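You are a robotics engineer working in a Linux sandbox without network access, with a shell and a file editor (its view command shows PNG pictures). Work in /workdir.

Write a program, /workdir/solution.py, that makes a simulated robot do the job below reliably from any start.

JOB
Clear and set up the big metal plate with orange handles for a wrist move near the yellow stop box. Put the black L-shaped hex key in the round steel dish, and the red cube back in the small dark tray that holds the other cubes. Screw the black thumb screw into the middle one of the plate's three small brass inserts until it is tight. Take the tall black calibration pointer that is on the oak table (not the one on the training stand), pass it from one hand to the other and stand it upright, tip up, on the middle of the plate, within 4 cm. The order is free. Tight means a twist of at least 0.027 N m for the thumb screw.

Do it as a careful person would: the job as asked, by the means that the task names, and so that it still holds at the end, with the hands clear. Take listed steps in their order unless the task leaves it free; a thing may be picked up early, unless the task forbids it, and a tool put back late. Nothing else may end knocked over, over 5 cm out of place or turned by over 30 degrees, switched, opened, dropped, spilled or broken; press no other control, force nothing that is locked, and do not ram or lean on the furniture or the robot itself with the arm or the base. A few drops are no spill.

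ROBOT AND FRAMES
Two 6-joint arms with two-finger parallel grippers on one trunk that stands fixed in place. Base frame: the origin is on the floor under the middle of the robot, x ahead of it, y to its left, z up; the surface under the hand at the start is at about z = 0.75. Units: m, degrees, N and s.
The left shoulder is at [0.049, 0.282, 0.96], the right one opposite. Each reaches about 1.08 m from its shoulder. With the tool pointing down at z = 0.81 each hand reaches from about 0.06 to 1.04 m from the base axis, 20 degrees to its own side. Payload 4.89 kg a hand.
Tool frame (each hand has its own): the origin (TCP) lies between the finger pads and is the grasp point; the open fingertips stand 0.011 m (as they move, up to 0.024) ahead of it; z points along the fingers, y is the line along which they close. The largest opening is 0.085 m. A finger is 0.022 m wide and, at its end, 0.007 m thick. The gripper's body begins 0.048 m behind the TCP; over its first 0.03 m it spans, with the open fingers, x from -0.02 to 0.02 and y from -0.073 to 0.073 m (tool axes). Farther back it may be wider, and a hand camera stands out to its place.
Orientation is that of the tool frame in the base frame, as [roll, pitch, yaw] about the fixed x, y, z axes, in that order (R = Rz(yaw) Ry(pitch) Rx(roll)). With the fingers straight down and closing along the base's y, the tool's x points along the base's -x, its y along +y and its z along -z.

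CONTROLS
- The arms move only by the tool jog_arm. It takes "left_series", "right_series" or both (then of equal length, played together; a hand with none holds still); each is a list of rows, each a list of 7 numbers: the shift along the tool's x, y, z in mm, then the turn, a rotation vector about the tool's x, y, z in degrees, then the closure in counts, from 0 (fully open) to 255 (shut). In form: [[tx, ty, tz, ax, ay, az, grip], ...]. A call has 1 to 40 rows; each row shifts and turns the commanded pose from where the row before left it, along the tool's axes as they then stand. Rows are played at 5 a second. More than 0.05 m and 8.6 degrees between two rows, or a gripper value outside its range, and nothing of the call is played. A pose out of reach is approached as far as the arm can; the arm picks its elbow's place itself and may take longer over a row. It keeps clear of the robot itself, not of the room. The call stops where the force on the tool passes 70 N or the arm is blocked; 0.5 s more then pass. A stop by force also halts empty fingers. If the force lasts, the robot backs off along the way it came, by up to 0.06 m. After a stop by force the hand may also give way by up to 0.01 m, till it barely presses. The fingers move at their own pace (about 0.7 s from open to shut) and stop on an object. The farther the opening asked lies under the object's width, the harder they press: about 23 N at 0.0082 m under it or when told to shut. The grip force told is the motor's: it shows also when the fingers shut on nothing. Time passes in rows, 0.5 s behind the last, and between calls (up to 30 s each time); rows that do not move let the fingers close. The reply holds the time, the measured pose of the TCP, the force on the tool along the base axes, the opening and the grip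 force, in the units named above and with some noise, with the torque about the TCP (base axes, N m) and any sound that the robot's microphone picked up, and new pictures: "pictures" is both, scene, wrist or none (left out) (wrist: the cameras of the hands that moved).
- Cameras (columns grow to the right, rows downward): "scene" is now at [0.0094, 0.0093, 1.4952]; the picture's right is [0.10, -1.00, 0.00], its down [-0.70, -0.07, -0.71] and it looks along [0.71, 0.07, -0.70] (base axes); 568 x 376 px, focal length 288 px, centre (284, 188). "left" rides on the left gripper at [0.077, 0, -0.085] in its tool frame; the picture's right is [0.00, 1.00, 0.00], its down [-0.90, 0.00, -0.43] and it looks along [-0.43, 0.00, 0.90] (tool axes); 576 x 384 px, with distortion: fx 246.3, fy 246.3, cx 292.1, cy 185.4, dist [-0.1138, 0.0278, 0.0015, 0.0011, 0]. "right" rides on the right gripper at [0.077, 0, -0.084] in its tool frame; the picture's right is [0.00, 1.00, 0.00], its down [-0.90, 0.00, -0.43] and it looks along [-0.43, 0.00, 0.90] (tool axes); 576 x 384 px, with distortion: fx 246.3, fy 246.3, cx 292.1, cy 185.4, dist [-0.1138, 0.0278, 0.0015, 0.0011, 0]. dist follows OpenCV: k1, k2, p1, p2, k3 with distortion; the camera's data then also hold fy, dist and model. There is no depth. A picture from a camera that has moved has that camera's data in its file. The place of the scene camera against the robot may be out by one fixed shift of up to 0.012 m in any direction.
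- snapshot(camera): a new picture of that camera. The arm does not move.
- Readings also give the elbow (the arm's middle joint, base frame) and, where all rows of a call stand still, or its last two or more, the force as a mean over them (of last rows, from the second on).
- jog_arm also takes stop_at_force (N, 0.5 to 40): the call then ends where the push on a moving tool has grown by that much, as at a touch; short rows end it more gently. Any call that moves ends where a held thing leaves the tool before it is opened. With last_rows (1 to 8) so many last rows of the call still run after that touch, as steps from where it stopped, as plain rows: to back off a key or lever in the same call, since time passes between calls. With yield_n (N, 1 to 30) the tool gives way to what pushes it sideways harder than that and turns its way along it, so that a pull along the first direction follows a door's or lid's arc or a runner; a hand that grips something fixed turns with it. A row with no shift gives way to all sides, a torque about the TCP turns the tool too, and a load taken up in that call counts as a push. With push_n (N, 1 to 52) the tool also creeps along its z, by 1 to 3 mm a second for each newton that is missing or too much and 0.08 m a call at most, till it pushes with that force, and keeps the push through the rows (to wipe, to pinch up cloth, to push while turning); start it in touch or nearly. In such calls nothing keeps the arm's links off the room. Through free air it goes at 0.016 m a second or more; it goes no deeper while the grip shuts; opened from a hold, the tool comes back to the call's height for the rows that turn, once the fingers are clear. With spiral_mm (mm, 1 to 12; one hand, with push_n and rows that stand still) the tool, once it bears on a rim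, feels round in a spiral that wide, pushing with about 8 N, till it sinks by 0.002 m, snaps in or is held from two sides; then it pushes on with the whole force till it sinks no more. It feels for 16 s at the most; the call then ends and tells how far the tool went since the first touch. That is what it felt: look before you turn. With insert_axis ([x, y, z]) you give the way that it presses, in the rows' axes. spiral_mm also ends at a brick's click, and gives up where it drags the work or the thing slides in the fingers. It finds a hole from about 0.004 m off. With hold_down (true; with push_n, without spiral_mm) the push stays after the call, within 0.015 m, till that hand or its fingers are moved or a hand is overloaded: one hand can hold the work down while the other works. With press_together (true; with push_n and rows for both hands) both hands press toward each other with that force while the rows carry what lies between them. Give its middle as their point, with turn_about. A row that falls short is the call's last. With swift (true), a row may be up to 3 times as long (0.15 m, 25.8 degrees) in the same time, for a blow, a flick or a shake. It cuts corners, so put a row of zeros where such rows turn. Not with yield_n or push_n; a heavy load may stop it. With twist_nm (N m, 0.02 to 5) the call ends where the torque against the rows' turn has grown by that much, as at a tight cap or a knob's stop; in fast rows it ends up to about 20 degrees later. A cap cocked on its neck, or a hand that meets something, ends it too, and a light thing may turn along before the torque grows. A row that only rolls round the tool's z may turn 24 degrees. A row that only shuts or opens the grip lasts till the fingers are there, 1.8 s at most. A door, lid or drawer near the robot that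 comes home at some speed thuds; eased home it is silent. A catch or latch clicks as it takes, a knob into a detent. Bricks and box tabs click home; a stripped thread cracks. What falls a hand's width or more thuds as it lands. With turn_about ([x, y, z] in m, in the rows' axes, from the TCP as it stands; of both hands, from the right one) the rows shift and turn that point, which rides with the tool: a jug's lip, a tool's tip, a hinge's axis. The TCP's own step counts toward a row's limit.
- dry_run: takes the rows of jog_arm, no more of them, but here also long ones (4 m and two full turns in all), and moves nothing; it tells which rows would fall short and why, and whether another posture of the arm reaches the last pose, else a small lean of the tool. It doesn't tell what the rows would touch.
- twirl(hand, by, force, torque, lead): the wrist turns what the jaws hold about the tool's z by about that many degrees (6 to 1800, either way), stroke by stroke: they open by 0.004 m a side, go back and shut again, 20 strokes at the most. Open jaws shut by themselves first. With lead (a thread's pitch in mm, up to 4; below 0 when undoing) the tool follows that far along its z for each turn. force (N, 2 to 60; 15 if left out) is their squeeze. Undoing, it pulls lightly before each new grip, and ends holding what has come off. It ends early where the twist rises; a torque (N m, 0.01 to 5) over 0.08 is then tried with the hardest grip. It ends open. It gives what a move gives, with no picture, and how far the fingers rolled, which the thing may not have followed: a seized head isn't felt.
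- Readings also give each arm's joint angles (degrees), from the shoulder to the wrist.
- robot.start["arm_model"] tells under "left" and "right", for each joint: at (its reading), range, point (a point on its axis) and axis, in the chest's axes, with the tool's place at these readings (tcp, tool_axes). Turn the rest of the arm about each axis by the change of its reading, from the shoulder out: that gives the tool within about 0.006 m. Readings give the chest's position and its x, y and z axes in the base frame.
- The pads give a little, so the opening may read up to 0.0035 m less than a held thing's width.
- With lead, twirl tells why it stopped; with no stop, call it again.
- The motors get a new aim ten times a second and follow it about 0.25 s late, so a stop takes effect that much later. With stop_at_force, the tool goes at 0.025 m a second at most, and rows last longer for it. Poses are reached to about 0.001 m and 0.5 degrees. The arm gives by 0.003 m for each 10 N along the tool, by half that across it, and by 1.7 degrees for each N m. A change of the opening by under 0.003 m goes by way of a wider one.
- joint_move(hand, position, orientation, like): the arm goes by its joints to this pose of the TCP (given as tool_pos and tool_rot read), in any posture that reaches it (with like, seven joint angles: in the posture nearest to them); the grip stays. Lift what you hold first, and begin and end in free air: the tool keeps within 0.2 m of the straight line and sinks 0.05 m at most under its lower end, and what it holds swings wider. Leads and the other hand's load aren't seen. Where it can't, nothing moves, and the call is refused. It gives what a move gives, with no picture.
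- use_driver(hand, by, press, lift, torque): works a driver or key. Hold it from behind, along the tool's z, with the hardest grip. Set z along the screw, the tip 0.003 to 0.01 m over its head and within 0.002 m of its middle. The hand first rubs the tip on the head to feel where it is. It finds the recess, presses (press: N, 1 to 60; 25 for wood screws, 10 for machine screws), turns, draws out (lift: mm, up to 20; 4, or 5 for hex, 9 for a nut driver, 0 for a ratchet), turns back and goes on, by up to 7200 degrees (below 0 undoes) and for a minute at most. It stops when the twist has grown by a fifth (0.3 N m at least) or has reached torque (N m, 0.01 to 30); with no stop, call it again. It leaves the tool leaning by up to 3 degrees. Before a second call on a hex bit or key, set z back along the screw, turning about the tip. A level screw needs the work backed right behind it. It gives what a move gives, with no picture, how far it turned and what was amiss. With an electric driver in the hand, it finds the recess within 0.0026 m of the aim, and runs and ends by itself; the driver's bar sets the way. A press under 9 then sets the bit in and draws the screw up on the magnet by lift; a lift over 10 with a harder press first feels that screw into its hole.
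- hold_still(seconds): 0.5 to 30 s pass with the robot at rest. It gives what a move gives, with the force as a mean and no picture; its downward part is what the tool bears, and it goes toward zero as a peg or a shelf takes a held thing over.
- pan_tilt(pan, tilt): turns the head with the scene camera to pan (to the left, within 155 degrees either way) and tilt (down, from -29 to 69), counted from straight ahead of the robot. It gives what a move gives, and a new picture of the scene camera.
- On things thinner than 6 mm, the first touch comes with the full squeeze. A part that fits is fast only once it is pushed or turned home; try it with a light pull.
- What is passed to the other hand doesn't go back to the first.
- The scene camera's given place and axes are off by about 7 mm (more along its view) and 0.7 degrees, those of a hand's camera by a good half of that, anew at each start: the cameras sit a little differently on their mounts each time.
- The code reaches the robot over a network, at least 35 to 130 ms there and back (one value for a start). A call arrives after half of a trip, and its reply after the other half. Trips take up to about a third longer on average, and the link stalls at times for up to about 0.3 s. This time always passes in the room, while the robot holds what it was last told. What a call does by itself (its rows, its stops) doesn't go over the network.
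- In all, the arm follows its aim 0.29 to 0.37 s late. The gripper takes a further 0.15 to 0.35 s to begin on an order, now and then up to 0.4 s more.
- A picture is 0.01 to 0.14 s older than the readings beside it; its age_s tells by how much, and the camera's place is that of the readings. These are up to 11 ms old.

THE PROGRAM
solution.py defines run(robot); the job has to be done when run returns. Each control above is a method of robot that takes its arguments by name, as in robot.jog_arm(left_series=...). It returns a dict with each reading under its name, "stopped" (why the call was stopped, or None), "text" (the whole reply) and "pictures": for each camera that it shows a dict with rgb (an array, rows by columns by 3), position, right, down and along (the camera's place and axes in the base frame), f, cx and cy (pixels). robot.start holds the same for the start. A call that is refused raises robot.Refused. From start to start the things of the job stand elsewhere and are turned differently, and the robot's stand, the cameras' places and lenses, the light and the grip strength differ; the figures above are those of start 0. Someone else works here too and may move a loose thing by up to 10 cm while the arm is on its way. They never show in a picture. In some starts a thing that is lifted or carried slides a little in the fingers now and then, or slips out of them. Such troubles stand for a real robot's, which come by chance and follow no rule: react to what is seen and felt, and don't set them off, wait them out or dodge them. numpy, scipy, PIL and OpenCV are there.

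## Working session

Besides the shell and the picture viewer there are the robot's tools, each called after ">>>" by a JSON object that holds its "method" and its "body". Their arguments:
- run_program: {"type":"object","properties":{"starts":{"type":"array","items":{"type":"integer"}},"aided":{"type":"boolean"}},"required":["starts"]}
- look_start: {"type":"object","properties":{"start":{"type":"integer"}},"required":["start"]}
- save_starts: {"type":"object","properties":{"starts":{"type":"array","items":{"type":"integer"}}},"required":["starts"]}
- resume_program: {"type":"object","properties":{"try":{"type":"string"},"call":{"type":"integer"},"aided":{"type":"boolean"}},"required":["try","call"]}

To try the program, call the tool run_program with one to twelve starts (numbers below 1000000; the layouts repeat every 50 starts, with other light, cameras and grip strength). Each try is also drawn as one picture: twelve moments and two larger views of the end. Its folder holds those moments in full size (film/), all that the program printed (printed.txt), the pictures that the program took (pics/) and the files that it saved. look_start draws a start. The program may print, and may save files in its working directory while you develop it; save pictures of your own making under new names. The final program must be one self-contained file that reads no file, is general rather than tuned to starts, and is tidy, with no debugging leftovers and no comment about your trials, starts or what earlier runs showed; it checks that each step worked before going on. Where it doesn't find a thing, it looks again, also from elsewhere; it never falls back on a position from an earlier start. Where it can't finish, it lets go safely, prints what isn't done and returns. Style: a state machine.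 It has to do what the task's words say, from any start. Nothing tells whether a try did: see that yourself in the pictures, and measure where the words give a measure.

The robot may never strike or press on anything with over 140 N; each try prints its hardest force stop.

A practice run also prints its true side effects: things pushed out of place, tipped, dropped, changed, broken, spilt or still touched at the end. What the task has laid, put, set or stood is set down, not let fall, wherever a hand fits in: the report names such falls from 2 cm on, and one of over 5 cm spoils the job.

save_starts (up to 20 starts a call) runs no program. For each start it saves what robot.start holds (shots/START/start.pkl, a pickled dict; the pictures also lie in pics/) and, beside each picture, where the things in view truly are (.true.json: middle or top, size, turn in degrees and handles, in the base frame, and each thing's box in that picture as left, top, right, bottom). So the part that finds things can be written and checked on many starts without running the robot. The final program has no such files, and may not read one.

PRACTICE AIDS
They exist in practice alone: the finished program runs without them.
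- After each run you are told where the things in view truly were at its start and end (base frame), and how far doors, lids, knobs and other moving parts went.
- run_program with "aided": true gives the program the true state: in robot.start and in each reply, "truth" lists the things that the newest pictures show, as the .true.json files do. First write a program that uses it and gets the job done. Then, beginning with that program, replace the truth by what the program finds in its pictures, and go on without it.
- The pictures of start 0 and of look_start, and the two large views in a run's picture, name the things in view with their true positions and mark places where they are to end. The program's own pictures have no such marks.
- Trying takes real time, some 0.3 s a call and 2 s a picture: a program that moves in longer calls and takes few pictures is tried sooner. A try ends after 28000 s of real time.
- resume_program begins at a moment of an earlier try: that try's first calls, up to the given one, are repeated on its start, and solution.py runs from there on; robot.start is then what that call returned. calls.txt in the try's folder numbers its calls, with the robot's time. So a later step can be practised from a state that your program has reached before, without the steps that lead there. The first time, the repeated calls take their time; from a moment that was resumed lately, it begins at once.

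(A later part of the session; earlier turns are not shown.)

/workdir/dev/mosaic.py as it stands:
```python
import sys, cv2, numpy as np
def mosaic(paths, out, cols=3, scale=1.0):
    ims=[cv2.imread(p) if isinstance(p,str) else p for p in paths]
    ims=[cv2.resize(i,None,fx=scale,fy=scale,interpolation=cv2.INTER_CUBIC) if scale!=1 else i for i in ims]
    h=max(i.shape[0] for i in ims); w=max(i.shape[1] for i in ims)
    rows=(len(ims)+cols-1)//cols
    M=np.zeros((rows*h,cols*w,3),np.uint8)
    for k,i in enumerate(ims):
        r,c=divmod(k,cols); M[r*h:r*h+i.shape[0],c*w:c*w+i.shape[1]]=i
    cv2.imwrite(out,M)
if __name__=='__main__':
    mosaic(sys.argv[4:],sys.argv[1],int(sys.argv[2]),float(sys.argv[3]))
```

>>> {"method": "run_program", "body": {"starts": [0], "aided": true}}

```text
start 0: the program ran to its end; ended at 124 s after 97 calls; force stops 0; side effects: none; picture: runs/005_start0/film.png
truly, at the start (base frame, m): hex key middle [0.87, -0.13, 0.784], turned -90.0 degrees; parts dish top [0.511, -0.045, 0.764], turned -87.0 degrees; red practice cube middle [0.85, 0.04, 0.797], turned -90.0 degrees; cube tray top [0.562, 0.235, 0.752], turned -90.0 degrees; calibration pointer middle [0.381, -0.161, 0.818], turned -130.0 degrees; fixture plate middle [0.907, 0.04, 0.785], turned -90.0 degrees; yellow box stop release knob middle [0.735, 0.247, 0.874], turned to -0.0 degrees (shut 0.0, open 40.0); yellow stop box middle [0.735, 0.254, 0.823], turned -90.0 degrees; black practice cube middle [0.581, 0.235, 0.768], turned -89.0 degrees; yellow practice cube middle [0.581, 0.273, 0.768], turned -91.0 degrees; blue practice cube middle [0.543, 0.235, 0.768], turned -90.0 degrees; green practice cube middle [0.543, 0.197, 0.768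], turned -88.0 degrees; cube tray middle [0.562, 0.235, 0.758], turned -90.0 degrees; thumb screw middle [0.45, 0.07, 0.764], turned -90.0 degrees; steel parts dish middle [0.511, -0.045, 0.771], turned -87.0 degrees
truly, at the end (base frame, m): hex key middle [0.51, -0.045, 0.766], turned -90.0 degrees; parts dish top [0.511, -0.045, 0.764], turned -87.0 degrees; red practice cube middle [0.541, 0.274, 0.768], turned -90.0 degrees; cube tray top [0.562, 0.235, 0.752], turned -90.0 degrees; calibration pointer middle [0.906, 0.04, 0.85], turned -89.0 degrees; fixture plate middle [0.907, 0.04, 0.785], turned -90.0 degrees; thumb screw middle [0.729, -0.023, 0.796], turned -90.0 degrees; steel parts dish middle [0.511, -0.045, 0.771], turned -87.0 degrees; yellow stop box middle [0.735, 0.254, 0.823], turned -90.0 degrees; green practice cube middle [0.543, 0.197, 0.768], turned -88.0 degrees; black practice cube middle [0.581, 0.235, 0.768], turned -89.0 degrees; cube tray middle [0.562, 0.235, 0.758], turned -90.0 degrees; blue practice cube middle [0.543, 0.23, 0.768], turned -90.0 degrees; yellow practice cube middle [0.581, 0.273, 0.768], turned -91.0 degrees
truly, parts that move: yellow box stop release knob turns from 0 (shut) to 40 (open) degrees: -0 at the start, -0 to -0 on the way, -0 at the end; yellow box stop button slides from 0 (shut) to 5 (open) mm: -0 at the start, -0 to -0 on the way, -0 at the end
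130.0 0 w 0.0145 snd None
  inhand lifted [ 19.8   0.4 -15.7] -130.0 0 w 0.0145 snd None
  inhand carried [ 19.4   0.5 -16.2] -150.0 0 w 0.0145 snd None
at t 75.9 [0.4995, 0.0002, 1.0389] [180.0, 30.0, 79.9] err [ 0.5 -0.8  0.4] [-0.  -0.  -0.1] F [0.2, -0.4, -0.3] T [0.0, -0.02, -0.01] w 0.0353 0.1 {}
shut t 77.5 [0.4994, 0.0003, 1.0388] [-179.9, 30.0, 80.0] err [ 0.4 -0.7  0.3] [ 0.02  0.09 -0.05] F [-1.0, 0.1, -0.4] T [0.04, 0.06, 0.03] w 0.0142 22.9 {}
other t 77.5 [0.4993, 0.0029, 0.9735] [-179.5, -55.1, 79.8] err [-0.7  2.9 -1.5] [0.15 0.26 0.21] F [1.5, 0.0, 1.1] T [-0.02, 0.03, -0.03] w 0.0145 22.8 {}
  inhand passed [20.6  0.4 33.9] -150.0 0 w 0.0142 snd None
  inhand carried2 [20.5  0.1 34.2] -89.0 0 w 0.0142 snd None
STOP stopped in row 11 (left hand): the force on the tool changed by as much as was asked; the 
ptrdown t 92.2 [0.9073, 0.0391, 0.8904] [179.9, 30.0, 140.0] err [0. 0. 0.] [0. 0. 0.] F [1.1, -0.9, 0.5] T [0.01, -0.04, -0.02] w 0.0142 23.0 {'stopped': "stopped in row 11 (left hand): the force on the tool changed by as much as was asked; the commanded pose now lies on the row's line, as far along as the tool got"}
{'name': 'calibration pointer', 'centre': [0.906, 0.04, 0.85], 'size': [0.056, 0.056, 0.137], 'yaw': -89.0, 'tilt': 0, 'foot_top_z': [0.782, 0.919]}
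  inhand shut [-1.2  0.4 25.9] -90.0 0 w 0.0239 snd None
  inhand lifted [-0.5  0.1 25.5] -90.0 0 w 0.0239 snd None
  inhand carried [-1.   0.1 25.5] -90.0 0 w 0.0239 snd None
  inhand over [-0.6 -0.5 25.2] -90.0 0 w 0.0239 snd None
STOP stopped in row 11 (left hand): the force on the tool changed by as much as was asked; the 
touch t 112.8 [0.728, -0.0231, 0.8216] [-180.0, 0.0, 179.8] err [0. 0. 0.] [0. 0. 0.] F [-0.9, 0.2, 0.1] T [-0.01, 0.05, -0.02] w 0.0238 22.8 {'stopped': "stopped in row 11 (left hand): the force on the tool changed by as much as was asked; the commanded pose now lies on the row's line, as far along as the tool got"}
spiral t 118.3 [0.7278, -0.0231, 0.8216] [-179.9, 0.4, 179.9] err [0. 0. 0.] [0. 0. 0.] F [0.7, 0.3, 1.1] T [0.02, -0.02, -0.01] w 0.0238 22.8 {'stopped': 'stopped in row 3 (left hand): it sank and bears again, or is held from two sides; the commanded pose is now the measured one', 'the left tool went since the first touch': [-0.0001, 0.0, 0.0001]}
  inhand in [-1.   0.1 25.6] -90.0 0 w 0.0238 snd None
{'name': 'thumb screw', 'centre': [0.729, -0.023, 0.796], 'size': [0.024, 0.024, 0.029], 'yaw': -90.0, 'tilt': 0, 'foot_top_z': [0.781, 0.81]}
```

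```bash
cd /workdir; cut -c1-330 runs/005_start0/printed.txt | grep -v STOP| head -16; cat > dev/logview.py <<'E'
import pickle,sys,cv2,numpy as np
from mosaic import mosaic
def show(run,tags,cols=3,scale=1):
    log=pickle.load(open(f'/workdir/runs/{run}/log.pkl','rb')); ims=[]
    for i,(tag,cam,c,st) in enumerate(log):
        if tags is None or tag in tags or str(i) in tags:
            im=c['rgb'][...,::-1].copy(); cv2.putText(im,f'{i} {tag}',(5,15),0,0.5,(0,255,0),1); ims.append(im)
    mosaic(ims,'/workdir/dev/m.png',cols,scale)
if __name__=='__main__': show(sys.argv[1],sys.argv[4:] or None,int(sys.argv[2]),float(sys.argv[3]))
E
python3 dev/logview.py 005_start0 3 1 survey 5 6 'key in dish' 'over slot' 'calibration pointer near' 'handover far' both passed 'pointer placed' 'screw left' 'cube in tray'
```

```text
  inhand shut [ -8.2 -15.   21.4] -90.0 0 w 0.0061 snd None
  inhand lifted [ -8.3 -14.9  21.5] -90.0 0 w 0.0061 snd None
  inhand carried [ -7.8 -15.3  22.1] -90.0 1 w 0.0061 snd None
keydown t 22.8 [0.4956, -0.0532, 0.7886] [-180.0, 0.0, -90.1] err [0. 0. 0.] [0. 0. 0.] F [-0.2, 0.8, 0.1] T [0.04, 0.02, -0.01] w 0.0061 20.7 {'stopped': "stopped in row 8 (right hand): the force on the tool changed by as much as was asked; the commanded pose now lies on the row's line, as far along as the tool got"}
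{'name': 'hex key', 'centre': [0.51, -0.045, 0.766], 'size': [0.095, 0.036, 0.005], 'yaw': -90.0, 'tilt': 0, 'foot_top_z': [0.764, 0.769], 'handles': [[0.495, -0.036, 0.766]]}
  inhand shut [ 1.1  0.  25.2] -90.0 0 w 0.0298 snd None
  inhand lifted [ 0.5  0.4 26. ] -90.0 1 w 0.0298 snd None
  inhand carried [ 0.5  0.2 28.1] -90.0 1 w 0.0298 snd None
  inhand over slot [ 0.2 -0.1 28.5] -90.0 1 w 0.0298 snd None
cubedown t 48.8 [0.5417, 0.2737, 0.8006] [-179.9, 0.0, 180.0] err [0. 0. 0.] [0. 0. 0.] F [0.2, 0.3, 1.1] T [-0.01, -0.01, 0.04] w 0.0298 22.9 {'stopped': "stopped in row 17 (left hand): the force on the tool changed by as much as was asked; the commanded pose now lies on the row's line, as far along as the tool got"}
opened t 50.7 [0.5417, 0.2737, 0.8007] [-180.0, 0.0, 180.0] err [0.  0.  0.1] [ 0.1 -0.  -0. ] F [-0.5, 0.0, 0.5] T [-0.01, 0.01, -0.03] w 0.034 0.1 {}
  MOVED cube in tray blue practice cube [0.543, 0.235, 0.768] -90.0 -> [0.543, 0.23, 0.768] -90.0 0
[('red ', [0.541, 0.274, 0.768], -90.0), ('yell', [0.581, 0.273, 0.768], -91.0), ('blue', [0.543, 0.23, 0.768], -90.0), ('blac', [0.581, 0.235, 0.768], -89.0), ('gree', [0.543, 0.197, 0.768], -88.0)]
  inhand shut [ 19.9   0.4 -15.5] -130.0 0 w 0.0145 snd None
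  inhand lifted [ 19.8   0.4 -15.7] -130.0 0 w 0.0145 snd None
  inhand carried [ 19.4   0.5 -16.2] -150.0 0 w 0.0145 snd None
```

View /workdir/dev/m.png

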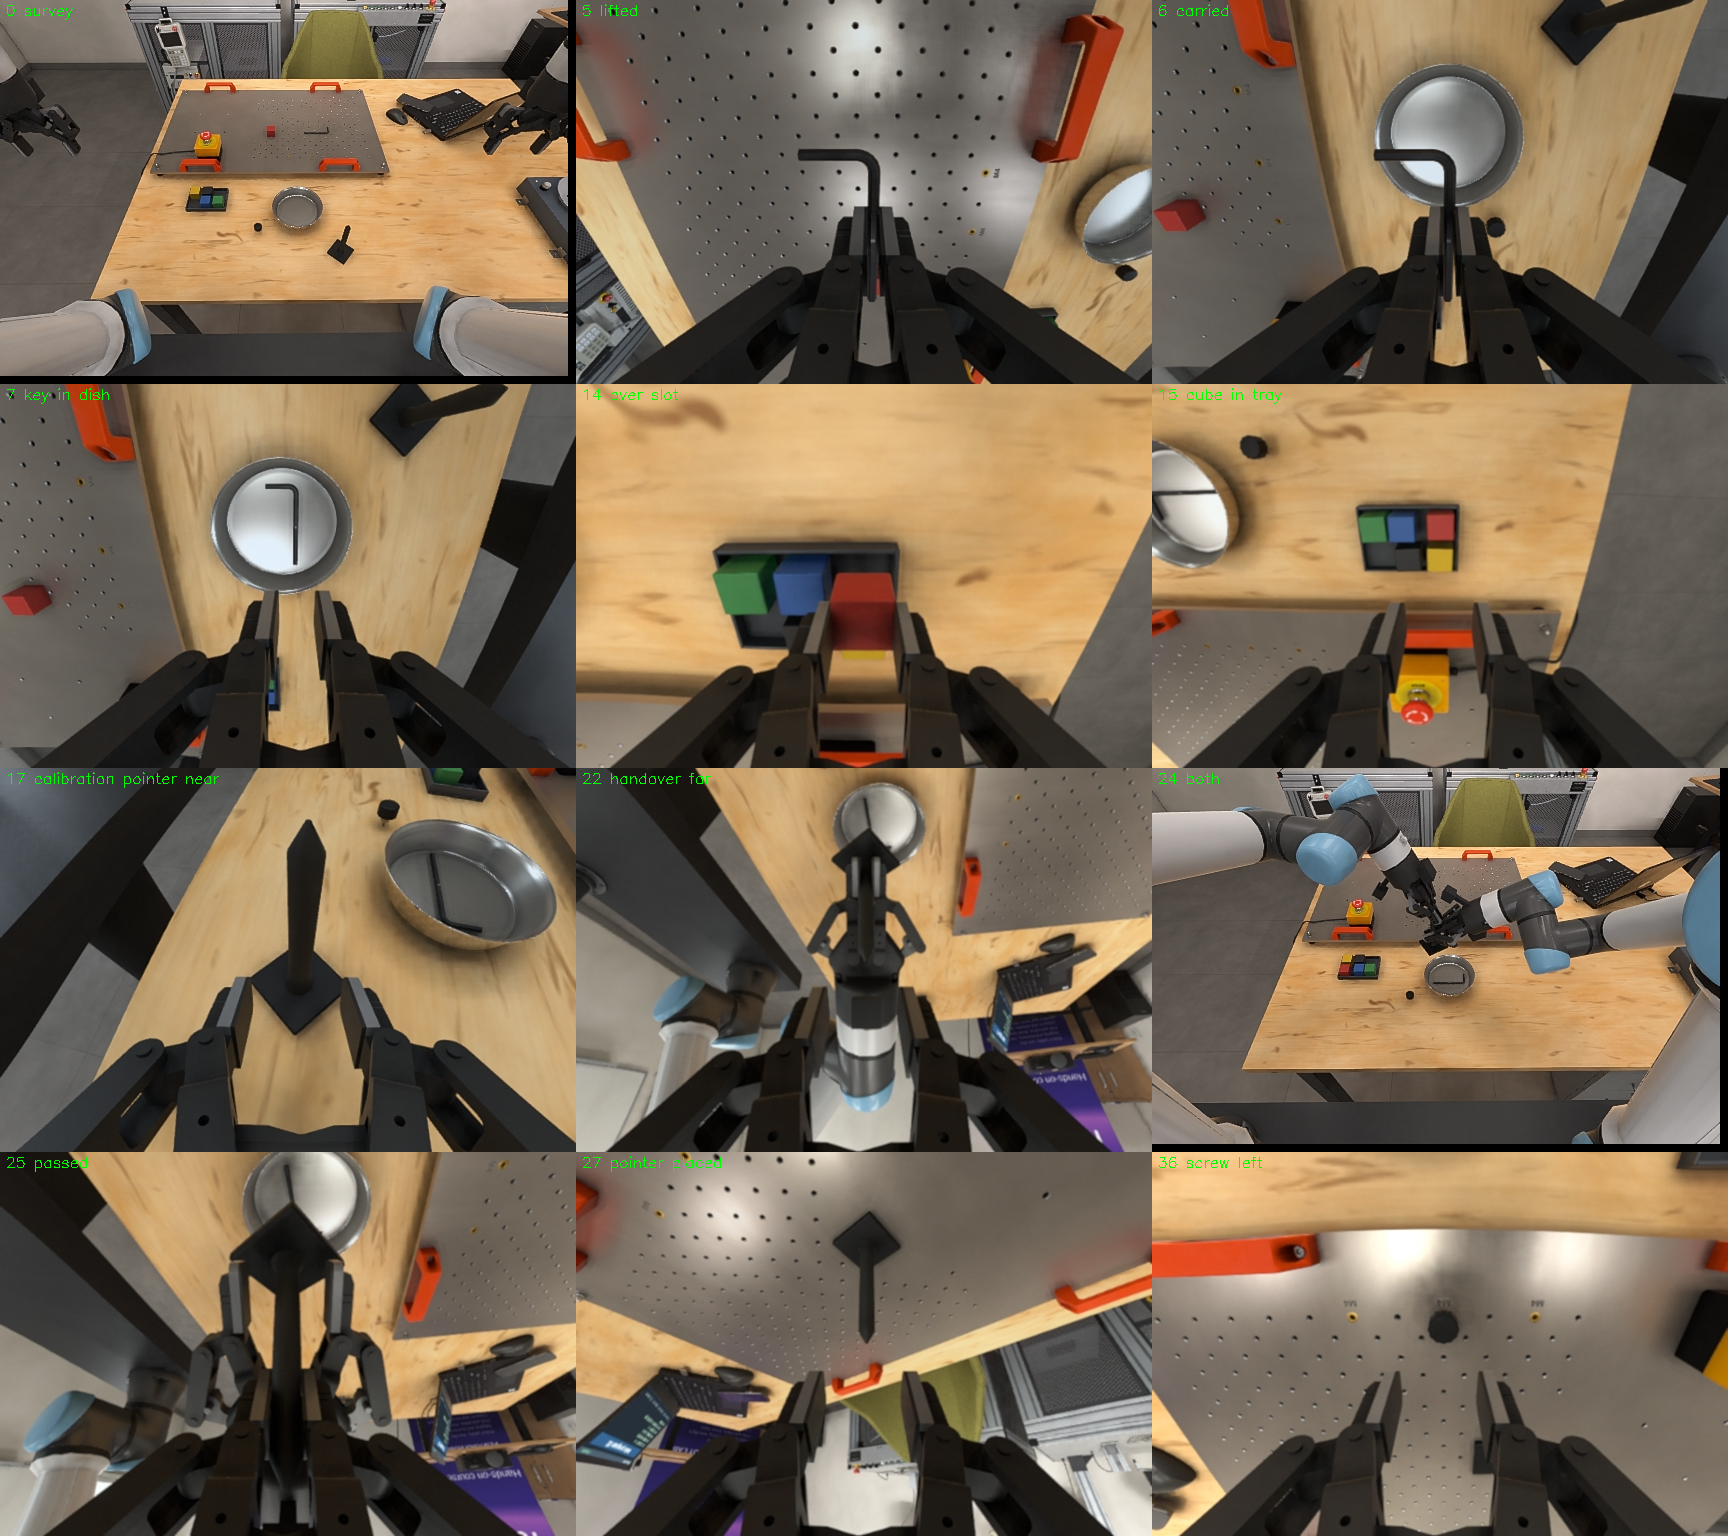

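>>> {"method": "run_program", "body": {"starts": [1,2,3,4,6,7,8,9], "aided": true}}

```text
start 1: the program ran to its end; ended at 134 s after 97 calls; force stops 0; side effects: none; picture: runs/006_start1/film.png
truly, at the start (base frame, m): hex key middle [0.87, -0.13, 0.784], turned -90.0 degrees; parts dish top [0.463, -0.125, 0.764], turned -84.0 degrees; red practice cube middle [0.85, 0.04, 0.797], turned -90.0 degrees; cube tray top [0.562, 0.235, 0.752], turned -90.0 degrees; calibration pointer middle [0.317, -0.061, 0.818], turned -116.0 degrees; fixture plate middle [0.907, 0.04, 0.785], turned -90.0 degrees; yellow box stop release knob middle [0.735, 0.247, 0.874], turned to -0.0 degrees (shut 0.0, open 40.0); blue practice cube middle [0.543, 0.235, 0.768], turned -90.0 degrees; green practice cube middle [0.543, 0.197, 0.768], turned -88.0 degrees; black practice cube middle [0.581, 0.235, 0.768], turned -89.0 degrees; yellow practice cube middle [0.581, 0.273, 0.768], turned -91.0 degrees; cube tray middle [0.562, 0.235, 0.758], turned -90.0 degrees; steel parts dish middle [0.463, -0.125, 0.771], turned -84.0 degrees; yellow stop box middle [0.735, 0.254, 0.823], turned -90.0 degrees; thumb screw middle [0.45, 0.07, 0.764], turned -90.0 degrees
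truly, at the end (base frame, m): hex key middle [0.871, -0.13, 0.784], turned -90.0 degrees; parts dish top [0.488, -0.132, 0.764], turned -111.0 degrees; red practice cube middle [0.539, 0.277, 0.768], turned -90.0 degrees; cube tray top [0.562, 0.235, 0.752], turned -90.0 degrees; calibration pointer middle [0.902, 0.045, 0.85], turned -56.0 degrees; fixture plate middle [0.907, 0.04, 0.785], turned -90.0 degrees; thumb screw middle [0.729, -0.023, 0.796], turned -77.0 degrees; yellow box stop release knob middle [0.735, 0.247, 0.874], turned to -0.0 degrees (shut 0.0, open 40.0); yellow stop box middle [0.735, 0.254, 0.823], turned -90.0 degrees; steel parts dish middle [0.488, -0.132, 0.771], turned -111.0 degrees; green practice cube middle [0.543, 0.197, 0.768], turned -88.0 degrees; black practice cube middle [0.581, 0.235, 0.768], turned -89.0 degrees; blue practice cube middle [0.543, 0.229, 0.768], turned -90.0 degrees; cube tray middle [0.562, 0.235, 0.758], turned -90.0 degrees; yellow practice cube middle [0.581, 0.273, 0.768], turned -91.0 degrees
truly, parts that move: yellow box stop release knob turns from 0 (shut) to 40 (open) degrees: -0 at the start, -0 to -0 on the way, -0 at the end; yellow box stop button slides from 0 (shut) to 5 (open) mm: -0 at the start, -0 to -0 on the way, -0 at the end
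.1 -78.5 184.4] -116.0 0 w 0.0001 snd None
  inhand lifted [-124.4  -80.8  280.7] -116.0 0 w 0.0001 snd None
  inhand carried [-229.2 -170.5  228.4] -116.0 0 w 0.0001 snd None
at t 75.9 [0.3169, -0.0624, 0.8575] [-179.8, 29.9, 80.0] err [-0.1 -1.4  0. ] [ 0.13  0.15 -0.1 ] F [0.7, 0.5, 0.0] T [0.05, -0.01, 0.02] w 0.0347 0.1 {}
shut t 77.2 [0.3169, -0.0623, 0.8575] [-179.7, 29.9, 80.0] err [-0.1 -1.3  0. ] [ 0.14  0.24 -0.15] F [1.4, -0.2, -0.7] T [-0.02, 0.01, 0.03] w 0.0139 43.0 {}
other t 77.2 [0.4704, -0.0718, 1.1499] [175.1, -48.5, 96.5] err [-29.6 -71.8 174.9] [-6.6  -2.84 12.63] F [1.2, 0.7, -0.2] T [-0.03, 0.0, -0.01] w 0.0001 34.0 {}
  inhand passed [20.3  0.  32.7] -116.0 0 w 0.0139 snd None
  inhand carried2 [24.5 -0.3 30.9] -57.0 4 w 0.0139 snd None
STOP stopped in row 10 (left hand): the force on the tool changed by as much as was asked; the 
ptrdown t 92.1 [0.908, 0.04, 0.8913] [179.9, 30.1, 139.8] err [0. 0. 0.] [0. 0. 0.] F [0.3, 0.1, 1.1] T [-0.04, -0.04, 0.0] w 0.0139 43.0 {'stopped': "stopped in row 10 (left hand): the force on the tool changed by as much as was asked; the commanded pose now lies on the row's line, as far along as the tool got"}
{'name': 'calibration pointer', 'centre': [0.902, 0.045, 0.85], 'size': [0.056, 0.056, 0.137], 'yaw': -56.0, 'tilt': 0, 'foot_top_z': [0.782, 0.919]}
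  MOVED thumb screw far steel parts dish [0.463, -0.125, 0.771] -84.0 -> [0.488, -0.132, 0.771] -111.0 0
  inhand shut [-1.3  0.2 24.7] -90.0 2 w 0.0241 snd None
  inhand lifted [-0.8  0.4 25.1] -90.0 2 w 0.0241 snd None
  inhand carried [-1.   0.  26.7] -76.0 1 w 0.0237 snd None
  inhand over [-0.8 -0.1 26.4] -76.0 1 w 0.0237 snd None
STOP stopped in row 9 (left hand): the force on the tool changed by as much as was asked; the c
touch t 111.2 [0.7277, -0.0233, 0.8224] [179.6, -0.2, 180.0] err [0. 0. 0.] [0. 0. 0.] F [-0.8, 3.5, -1.3] T [0.07, 0.04, -0.02] w 0.0237 42.9 {'stopped': "stopped in row 9 (left hand): the force on the tool changed by as much as was asked; the commanded pose now lies on the row's line, as far along as the tool got"}
spiral t 128.5 [0.727, -0.0225, 0.8227] [-179.5, 1.1, -180.0] err [0. 0. 0.] [0. 0. 0.] F [4.9, -5.8, 3.9] T [-0.22, -0.13, -0.02] w 0.0237 42.6 {'the left tool went since the first touch': [-0.001, 0.0005, 0.0003]}
  inhand in [-1.5 -0.3 26.7] -77.0 1 w 0.0237 snd None
{'name': 'thumb screw', 'centre': [0.729, -0.023, 0.796], 'size': [0.024, 0.024, 0.029], 'yaw': -77.0, 'tilt': 0, 'foot_top_z': [0.781, 0.81]}

start 2: the program ran to its end; ended at 139 s after 97 calls; force stops 0; side effects: none; picture: runs/006_start2/film.png
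truly, at the start (base frame, m): hex key middle [0.92, -0.08, 0.784], turned -90.0 degrees; parts dish top [0.579, -0.323, 0.764], turned 34.0 degrees; red practice cube middle [0.9, 0.09, 0.797], turned -90.0 degrees; cube tray top [0.612, 0.285, 0.752], turned -90.0 degrees; calibration pointer middle [0.476, -0.007, 0.818], turned 24.0 degrees; fixture plate middle [0.957, 0.09, 0.785], turned -90.0 degrees; steel parts dish middle [0.579, -0.323, 0.771], turned 34.0 degrees; thumb screw middle [0.5, 0.12, 0.764], turned -90.0 degrees; green practice cube middle [0.593, 0.247, 0.768], turned -88.0 degrees; yellow box stop release knob middle [0.785, 0.296, 0.874], turned to -0.0 degrees (shut 0.0, open 40.0); blue practice cube middle [0.593, 0.285, 0.768], turned -90.0 degrees; black practice cube middle [0.631, 0.285, 0.768], turned -89.0 degrees; cube tray middle [0.612, 0.285, 0.758], turned -90.0 degrees; yellow practice cube middle [0.631, 0.323, 0.768], turned -91.0 degrees; yellow stop box middle [0.785, 0.304, 0.823], turned -90.0 degrees
truly, at the end (base frame, m): hex key middle [0.92, -0.08, 0.784], turned -90.0 degrees; parts dish top [0.579, -0.323, 0.764], turned 34.0 degrees; red practice cube middle [0.904, 0.087, 0.797], turned -95.0 degrees; cube tray top [0.612, 0.285, 0.752], turned -90.0 degrees; calibration pointer middle [0.957, 0.089, 0.85], turned 84.0 degrees; fixture plate middle [0.957, 0.09, 0.785], turned -90.0 degrees; thumb screw middle [0.779, 0.026, 0.796], turned -90.0 degrees; yellow box stop release knob middle [0.785, 0.297, 0.874], turned to -0.0 degrees (shut 0.0, open 40.0); yellow stop box middle [0.785, 0.304, 0.823], turned -90.0 degrees; green practice cube middle [0.593, 0.247, 0.768], turned -88.0 degrees; black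 practice cube middle [0.631, 0.285, 0.768], turned -89.0 degrees; cube tray middle [0.612, 0.285, 0.758], turned -90.0 degrees; blue practice cube middle [0.593, 0.285, 0.768], turned -90.0 degrees; yellow practice cube middle [0.631, 0.323, 0.768], turned -91.0 degrees; steel parts dish middle [0.579, -0.323, 0.771], turned 34.0 degrees
truly, parts that move: yellow box stop release knob turns from 0 (shut) to 40 (open) degrees: -0 at the start, -0 to -0 on the way, -0 at the end; turntable power switch turns from 0 (shut) to 60 (open) degrees: 0 at the start, 0 to 0 on the way, 0 at the end; turntable mode switch turns from 0 (shut) to 60 (open) degrees: 0 at the start, 0 to 0 on the way, 0 at the end; turntable speed switch turns from 0 (shut) to 60 (open) degrees: 0 at the start, 0 to 0 on the way, 0 at the end; yellow box stop button slides from 0 (shut) to 5 (open) mm: -0 at the start, -0 to -0 on the way, -0 at the end
65.8  -52.7] 24.0 0 w 0.0 snd None
  inhand lifted [-198.8  -66.3   43.9] 24.0 0 w 0.0 snd None
  inhand carried [-263.7 -104.1   51.4] 24.0 0 w 0.0 snd None
at t 81.5 [0.4735, -0.0066, 0.8556] [179.8, 30.2, 79.8] err [-2.5  0.4 -1.9] [-0.23 -0.14 -0.1 ] F [0.3, -0.6, -0.5] T [0.02, -0.01, 0.01] w 0.0349 0.1 {}
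shut t 83.9 [0.4745, -0.0077, 0.8556] [179.7, 30.2, 79.8] err [-1.5 -0.7 -1.9] [-0.24 -0.22 -0.05] F [-0.2, 0.1, 0.7] T [-0.03, -0.01, 0.01] w 0.0146 32.9 {}
other t 83.9 [0.6008, 0.077, 1.0636] [179.5, -55.1, 77.8] err [100.8  77.   88.6] [ 0.04 -0.3  -2.61] F [-0.6, -0.2, 0.7] T [0.03, 0.03, 0.0] w 0.0 26.4 {}
  inhand passed [18.8  0.4 32.6] 24.0 0 w 0.0146 snd None
  inhand carried2 [17.8  0.4 31.8] 84.0 0 w 0.0146 snd None
STOP stopped in row 12 (left hand): the force on the tool changed by as much as was asked; the 
ptrdown t 99.1 [0.9567, 0.0888, 0.8877] [179.7, 30.1, 139.7] err [0. 0. 0.] [0. 0. 0.] F [0.5, 0.4, -0.2] T [-0.02, -0.03, 0.01] w 0.0146 33.1 {'stopped': "stopped in row 12 (left hand): the force on the tool changed by as much as was asked; the commanded pose now lies on the row's line, as far along as the tool got"}
{'name': 'calibration pointer', 'centre': [0.957, 0.089, 0.85], 'size': [0.056, 0.056, 0.137], 'yaw': 84.0, 'tilt': 0, 'foot_top_z': [0.782, 0.919]}
  inhand shut [-0.2 -0.6 22.2] -90.0 1 w 0.0239 snd None
  inhand lifted [-0.2  0.5 22.8] -90.0 1 w 0.0239 snd None
  inhand carried [-0.4  0.5 22.4] -90.0 1 w 0.0239 snd None
  inhand over [-0.5 -0.  22.7] -90.0 1 w 0.0239 snd None
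STOP stopped in row 11 (left hand): the force on the tool changed by as much as was asked; the 
touch t 119.6 [0.7789, 0.0268, 0.8187] [-180.0, 0.0, -179.8] err [0. 0. 0.] [0. 0. 0.] F [-0.2, 0.2, -3.2] T [0.08, 0.02, 0.01] w 0.0239 33.0 {'stopped': "stopped in row 11 (left hand): the force on the tool changed by as much as was asked; the commanded pose now lies on the row's line, as far along as the tool got"}
spiral t 134.2 [0.779, 0.0263, 0.8186] [179.9, -0.1, -179.7] err [0. 0. 0.] [0. 0. 0.] F [0.3, 0.5, -0.2] T [0.01, 0.0, 0.04] w 0.0239 33.2 {'stopped': 'stopped in row 3 (left hand): it sank and bears again, or is held from two sides; the commanded pose is now the measured one', 'the left tool went since the first touch': [0.0, -0.0001, 0.0]}
  inhand in [-0.  -0.3 22.6] -90.0 1 w 0.0239 snd None
{'name': 'thumb screw', 'centre': [0.779, 0.026, 0.796], 'size': [0.024, 0.024, 0.029], 'yaw': -90.0, 'tilt': 0, 'foot_top_z': [0.781, 0.81]}

start 3: the program ran to its end; ended at 121 s after 97 calls; force stops 0; side effects: none; picture: runs/006_start3/film.png
truly, at the start (base frame, m): hex key middle [0.87, -0.13, 0.784], turned -90.0 degrees; parts dish top [0.495, -0.263, 0.764], turned -34.0 degrees; red practice cube middle [0.85, 0.04, 0.797], turned -90.0 degrees; cube tray top [0.562, 0.235, 0.752], turned -90.0 degrees; calibration pointer middle [0.355, -0.032, 0.818], turned -41.0 degrees; fixture plate middle [0.907, 0.04, 0.785], turned -90.0 degrees; steel parts dish middle [0.495, -0.263, 0.771], turned -34.0 degrees; yellow box stop release knob middle [0.735, 0.247, 0.874], turned to -0.0 degrees (shut 0.0, open 40.0); green practice cube middle [0.543, 0.197, 0.768], turned -88.0 degrees; blue practice cube middle [0.543, 0.235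, 0.768], turned -90.0 degrees; black practice cube middle [0.581, 0.235, 0.768], turned -89.0 degrees; yellow practice cube middle [0.581, 0.273, 0.768], turned -91.0 degrees; cube tray middle [0.562, 0.235, 0.758], turned -90.0 degrees; yellow stop box middle [0.735, 0.254, 0.823], turned -90.0 degrees; thumb screw middle [0.45, 0.07, 0.764], turned -90.0 degrees
truly, at the end (base frame, m): hex key middle [0.91, -0.059, 0.784], turned -91.0 degrees; parts dish top [0.495, -0.263, 0.764], turned -34.0 degrees; red practice cube middle [0.541, 0.276, 0.768], turned -90.0 degrees; cube tray top [0.562, 0.235, 0.752], turned -90.0 degrees; calibration pointer middle [0.906, 0.04, 0.85], turned 22.0 degrees; fixture plate middle [0.907, 0.04, 0.785], turned -90.0 degrees; thumb screw middle [0.729, -0.023, 0.796], turned -90.0 degrees; yellow box stop release knob middle [0.735, 0.247, 0.874], turned to -0.0 degrees (shut 0.0, open 40.0); yellow stop box middle [0.735, 0.254, 0.823], turned -90.0 degrees; green practice cube middle [0.543, 0.197, 0.768], turned -88.0 degrees; black practice cube middle [0.581, 0.235, 0.768], turned -89.0 degrees; cube tray middle [0.562, 0.235, 0.758], turned -90.0 degrees; blue practice cube middle [0.543, 0.231, 0.768], turned -90.0 degrees; yellow practice cube middle [0.581, 0.273, 0.768], turned -91.0 degrees; steel parts dish middle [0.495, -0.263, 0.771], turned -34.0 degrees
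truly, parts that move: yellow box stop release knob turns from 0 (shut) to 40 (open) degrees: -0 at the start, -0 to -0 on the way, -0 at the end; yellow box stop button slides from 0 (shut) to 5 (open) mm: -0 at the start, -0 to -0 on the way, -0 at the end
003 snd None
  inhand lifted [-231.9 -140.7   26.6] -41.0 0 w 0.0003 snd None
  inhand carried [-311.5 -299.8    6. ] -41.0 0 w 0.0003 snd None
at t 75.8 [0.3547, -0.0321, 0.857] [179.9, 29.9, 79.9] err [-0.3 -0.1 -0.5] [ 0.08 -0.1  -0.05] F [-0.2, -0.2, 1.1] T [-0.03, 0.0, -0.02] w 0.0347 0.0 {}
shut t 77.3 [0.3547, -0.0321, 0.8571] [179.9, 29.9, 79.9] err [-0.3 -0.1 -0.4] [ 0.08 -0.1  -0.05] F [0.0, -0.9, 0.1] T [-0.02, -0.02, -0.01] w 0.0138 26.7 {}
other t 77.3 [0.6817, 0.0861, 1.0769] [-179.8, -55.3, 79.7] err [181.7  86.1 101.9] [ 0.32  0.06 -0.14] F [-0.9, 0.1, 0.1] T [-0.02, 0.02, -0.03] w 0.0003 21.7 {}
  inhand passed [19.1  0.2 33. ] -41.0 0 w 0.0138 snd None
  inhand carried2 [23.7  0.2 38.2] 23.0 1 w 0.0138 snd None
STOP stopped in row 8 (left hand): the force on the tool changed by as much as was asked; the c
ptrdown t 91.3 [0.907, 0.0391, 0.895] [179.9, 30.0, 139.8] err [0. 0. 0.] [0. 0. 0.] F [-0.2, -0.4, 0.4] T [-0.02, -0.09, 0.02] w 0.0138 26.7 {'stopped': "stopped in row 8 (left hand): the force on the tool changed by as much as was asked; the commanded pose now lies on the row's line, as far along as the tool got"}
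{'name': 'calibration pointer', 'centre': [0.906, 0.04, 0.85], 'size': [0.056, 0.056, 0.137], 'yaw': 22.0, 'tilt': 0, 'foot_top_z': [0.782, 0.919]}
  inhand shut [-0.2 -0.2 22.4] -90.0 1 w 0.0241 snd None
  inhand lifted [-0.1 -0.3 23. ] -90.0 1 w 0.0241 snd None
  inhand carried [ 0.5 -0.2 23.5] -90.0 1 w 0.0241 snd None
  inhand over [ 0.1 -0.3 23.1] -90.0 1 w 0.0241 snd None
STOP stopped in row 13 (left hand): the force on the tool changed by as much as was asked; the 
touch t 111.0 [0.729, -0.0232, 0.8189] [179.9, 0.0, -179.9] err [0. 0. 0.] [0. 0. 0.] F [-0.6, 0.6, -0.6] T [0.08, 0.0, 0.03] w 0.0241 27.1 {'stopped': "stopped in row 13 (left hand): the force on the tool changed by as much as was asked; the commanded pose now lies on the row's line, as far along as the tool got"}
spiral t 116.4 [0.7288, -0.023, 0.8188] [-179.5, 0.6, -179.8] err [0. 0. 0.] [0. 0. 0.] F [0.1, -0.5, 0.2] T [0.12, -0.02, 0.02] w 0.0241 26.8 {'stopped': 'stopped in row 3 (left hand): it sank and bears again, or is held from two sides; the commanded pose is now the measured one', 'the left tool went since the first touch': [-0.0002, 0.0002, -0.0001]}
  inhand in [ 0.   0.2 22.8] -90.0 0 w 0.0241 snd None
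{'name': 'thumb screw', 'centre': [0.729, -0.023, 0.796], 'size': [0.024, 0.024, 0.029], 'yaw': -90.0, 'tilt': 0, 'foot_top_z': [0.781, 0.81]}

start 4: the program ran to its end; ended at 115 s after 97 calls; force stops 0; side effects: none; picture: runs/006_start4/film.png
truly, at the start (base frame, m): hex key middle [0.82, -0.18, 0.784], turned -90.0 degrees; parts dish top [0.343, -0.368, 0.764], turned -25.0 degrees; red practice cube middle [0.8, -0.01, 0.797], turned -90.0 degrees; cube tray top [0.512, 0.185, 0.752], turned -90.0 degrees; calibration pointer middle [0.454, -0.148, 0.818], turned 32.0 degrees; fixture plate middle [0.857, -0.01, 0.785], turned -90.0 degrees; yellow box stop release knob middle [0.685, 0.197, 0.874], turned to -0.0 degrees (shut 0.0, open 40.0); yellow stop box middle [0.685, 0.204, 0.823], turned -90.0 degrees; black practice cube middle [0.531, 0.185, 0.768], turned -89.0 degrees; yellow practice cube middle [0.531, 0.223, 0.768], turned -91.0 degrees; blue practice cube middle [0.493, 0.185, 0.768], turned -90.0 degrees; green practice cube middle [0.493, 0.147, 0.768], turned -88.0 degrees; cube tray middle [0.512, 0.185, 0.758], turned -90.0 degrees; thumb screw middle [0.4, 0.02, 0.764], turned -90.0 degrees; steel parts dish middle [0.343, -0.368, 0.771], turned -25.0 degrees
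truly, at the end (base frame, m): hex key middle [0.821, -0.18, 0.784], turned -90.0 degrees; parts dish top [0.343, -0.368, 0.764], turned -25.0 degrees; red practice cube middle [0.49, 0.225, 0.768], turned -90.0 degrees; cube tray top [0.512, 0.185, 0.752], turned -90.0 degrees; calibration pointer middle [0.857, -0.011, 0.85], turned 92.0 degrees; fixture plate middle [0.857, -0.01, 0.785], turned -90.0 degrees; thumb screw middle [0.679, -0.073, 0.796], turned -90.0 degrees; yellow box stop release knob middle [0.685, 0.197, 0.874], turned to -0.0 degrees (shut 0.0, open 40.0); yellow stop box middle [0.685, 0.204, 0.823], turned -90.0 degrees; green practice cube middle [0.493, 0.147, 0.768], turned -88.0 degrees; black practice cube middle [0.531, 0.185, 0.768], turned -89.0 degrees; cube tray middle [0.512, 0.185, 0.758], turned -90.0 degrees; blue practice cube middle [0.493, 0.182, 0.768], turned -90.0 degrees; yellow practice cube middle [0.531, 0.223, 0.768], turned -91.0 degrees
truly, parts that move: yellow box stop release knob turns from 0 (shut) to 40 (open) degrees: -0 at the start, -0 to -0 on the way, -0 at the end; yellow box stop button slides from 0 (shut) to 5 (open) mm: -0 at the start, -0 to -0 on the way, -0 at the end
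 -297.3 -150.2] 32.0 0 w 0.0 snd None
  inhand lifted [-325.  -300.4  -53.7] 32.0 0 w 0.0 snd None
  inhand carried [-452.  -360.4 -123. ] 32.0 0 w 0.0 snd None
at t 73.5 [0.454, -0.149, 0.8563] [-179.9, 30.1, 80.2] err [ 0.  -1.  -1.2] [-0.08  0.1   0.15] F [0.1, -0.1, 0.1] T [0.03, 0.0, 0.04] w 0.0349 0.0 {}
shut t 74.9 [0.454, -0.149, 0.8565] [-179.9, 30.1, 80.2] err [ 0. -1. -1.] [-0.08  0.1   0.15] F [0.4, 0.0, 0.3] T [0.02, -0.01, -0.01] w 0.0141 41.2 {}
other t 74.9 [0.8575, 0.1612, 1.119] [179.4, -55.1, 82.8] err [357.5 161.2 144. ] [ 0.05 -0.35  2.31] F [-0.2, 0.2, -1.4] T [-0.03, 0.0, 0.01] w 0.0 33.1 {}
  inhand passed [20.2 -0.1 32.8] 32.0 0 w 0.0141 snd None
  inhand carried2 [19.9  0.1 32.7] 92.0 0 w 0.0141 snd None
STOP stopped in row 10 (left hand): the force on the tool changed by as much as was asked; the 
ptrdown t 87.0 [0.8574, -0.0116, 0.8885] [180.0, 30.2, 140.0] err [0. 0. 0.] [0. 0. 0.] F [-0.5, -0.4, 1.5] T [-0.03, 0.01, -0.02] w 0.0141 41.0 {'stopped': "stopped in row 10 (left hand): the force on the tool changed by as much as was asked; the commanded pose now lies on the row's line, as far along as the tool got"}
{'name': 'calibration pointer', 'centre': [0.857, -0.011, 0.85], 'size': [0.056, 0.056, 0.137], 'yaw': 92.0, 'tilt': 0, 'foot_top_z': [0.782, 0.919]}
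  inhand shut [-1.8 -0.3 25.9] -90.0 0 w 0.0238 snd None
  inhand lifted [-1.9 -0.1 26.6] -90.0 0 w 0.0238 snd None
  inhand carried [-1.9 -0.2 26.8] -90.0 0 w 0.0238 snd None
  inhand over [-2.2 -0.2 26.2] -90.0 0 w 0.0238 snd None
STOP stopped in row 9 (left hand): the force on the tool changed by as much as was asked; the c
touch t 105.7 [0.6771, -0.073, 0.8224] [179.8, -0.3, 179.9] err [0. 0. 0.] [0. 0. 0.] F [-0.6, -2.9, 0.3] T [0.03, 0.03, 0.02] w 0.0238 40.8 {'stopped': "stopped in row 9 (left hand): the force on the tool changed by as much as was asked; the commanded pose now lies on the row's line, as far along as the tool got"}
spiral t 109.9 [0.6771, -0.073, 0.8224] [179.7, -0.3, -180.0] err [0. 0. 0.] [0. 0. 0.] F [-1.1, 0.0, 1.0] T [0.08, -0.02, 0.02] w 0.0238 40.6 {'stopped': 'stopped in row 3 (left hand): it sank and bears again, or is held from two sides; the commanded pose is now the measured one', 'the left tool went since the first touch': [0.0, -0.0001, 0.0]}
  inhand in [-2.  -0.1 26.4] -90.0 0 w 0.0238 snd None
{'name': 'thumb screw', 'centre': [0.679, -0.073, 0.796], 'size': [0.024, 0.024, 0.029], 'yaw': -90.0, 'tilt': 0, 'foot_top_z': [0.781, 0.81]}

start 6: the program ran to its end; ended at 134 s after 97 calls; force stops 1, the hardest at 78 N; side effects: none; picture: runs/006_start6/film.png
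truly, at the start (base frame, m): hex key middle [0.92, -0.18, 0.784], turned -90.0 degrees; parts dish top [0.403, -0.347, 0.764], turned 61.0 degrees; red practice cube middle [0.9, -0.01, 0.797], turned -90.0 degrees; cube tray top [0.612, 0.185, 0.752], turned -90.0 degrees; calibration pointer middle [0.397, 0.02, 0.818], turned -125.0 degrees; fixture plate middle [0.957, -0.01, 0.785], turned -90.0 degrees; yellow box stop release knob middle [0.785, 0.196, 0.874], turned to -0.0 degrees (shut 0.0, open 40.0); black practice cube middle [0.631, 0.185, 0.768], turned -89.0 degrees; blue practice cube middle [0.593, 0.185, 0.768], turned -90.0 degrees; green practice cube middle [0.593, 0.147, 0.768], turned -88.0 degrees; yellow practice cube middle [0.631, 0.223, 0.768], turned -91.0 degrees; yellow stop box middle [0.785, 0.204, 0.823], turned -90.0 degrees; cube tray middle [0.612, 0.185, 0.758], turned -90.0 degrees; thumb screw middle [0.5, 0.02, 0.764], turned -90.0 degrees; steel parts dish middle [0.403, -0.347, 0.771], turned 61.0 degrees
truly, at the end (base frame, m): hex key middle [0.921, -0.18, 0.784], turned -90.0 degrees; parts dish top [0.403, -0.347, 0.764], turned 61.0 degrees; red practice cube middle [0.9, -0.01, 0.797], turned -90.0 degrees; cube tray top [0.612, 0.185, 0.752], turned -90.0 degrees; calibration pointer middle [0.983, -0.009, 0.85], turned -47.0 degrees; fixture plate middle [0.957, -0.01, 0.785], turned -90.0 degrees; thumb screw middle [0.779, -0.073, 0.796], turned -91.0 degrees; yellow box stop release knob middle [0.785, 0.196, 0.874], turned to -0.0 degrees (shut 0.0, open 40.0); yellow stop box middle [0.785, 0.204, 0.823], turned -90.0 degrees; green practice cube middle [0.593, 0.147, 0.768], turned -88.0 degrees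; black practice cube middle [0.631, 0.185, 0.768], turned -89.0 degrees; cube tray middle [0.612, 0.185, 0.758], turned -90.0 degrees; blue practice cube middle [0.593, 0.185, 0.768], turned -90.0 degrees; steel parts dish middle [0.403, -0.347, 0.771], turned 61.0 degrees; yellow practice cube middle [0.631, 0.223, 0.768], turned -91.0 degrees
truly, parts that move: yellow box stop release knob turns from 0 (shut) to 40 (open) degrees: -0 at the start, -0 to -0 on the way, -0 at the end; mouse wheel turns from 0 (shut) to 360 (open) degrees: -0 at the start, -0 to -0 on the way, -0 at the end; yellow box stop button slides from 0 (shut) to 5 (open) mm: -0 at the start, -0 to -0 on the way, -0 at the end
0.5, 1.3] T [-0.02, 0.03, -0.01] w 0.0354 0.7 {'stops so far': '1, the hardest at 78 N'}
shut t 82.6 [0.5093, 0.0115, 1.0316] [-179.2, 30.2, 79.8] err [ 9.3 14.5  8.1] [-0.08  0.72 -0.6 ] F [-17.8, 4.9, 2.9] T [0.02, 0.25, -0.29] w 0.014 42.1 {'stops so far': '1, the hardest at 78 N'}
other t 82.6 [0.5038, -0.0061, 0.9732] [-177.3, -55.2, 77.6] err [ 3.8 -6.1 -1.8] [ 0.5   1.48 -0.19] F [17.9, -6.0, -3.6] T [0.14, 0.76, -0.01] w 0.0142 41.4 {'stops so far': '1, the hardest at 78 N'}
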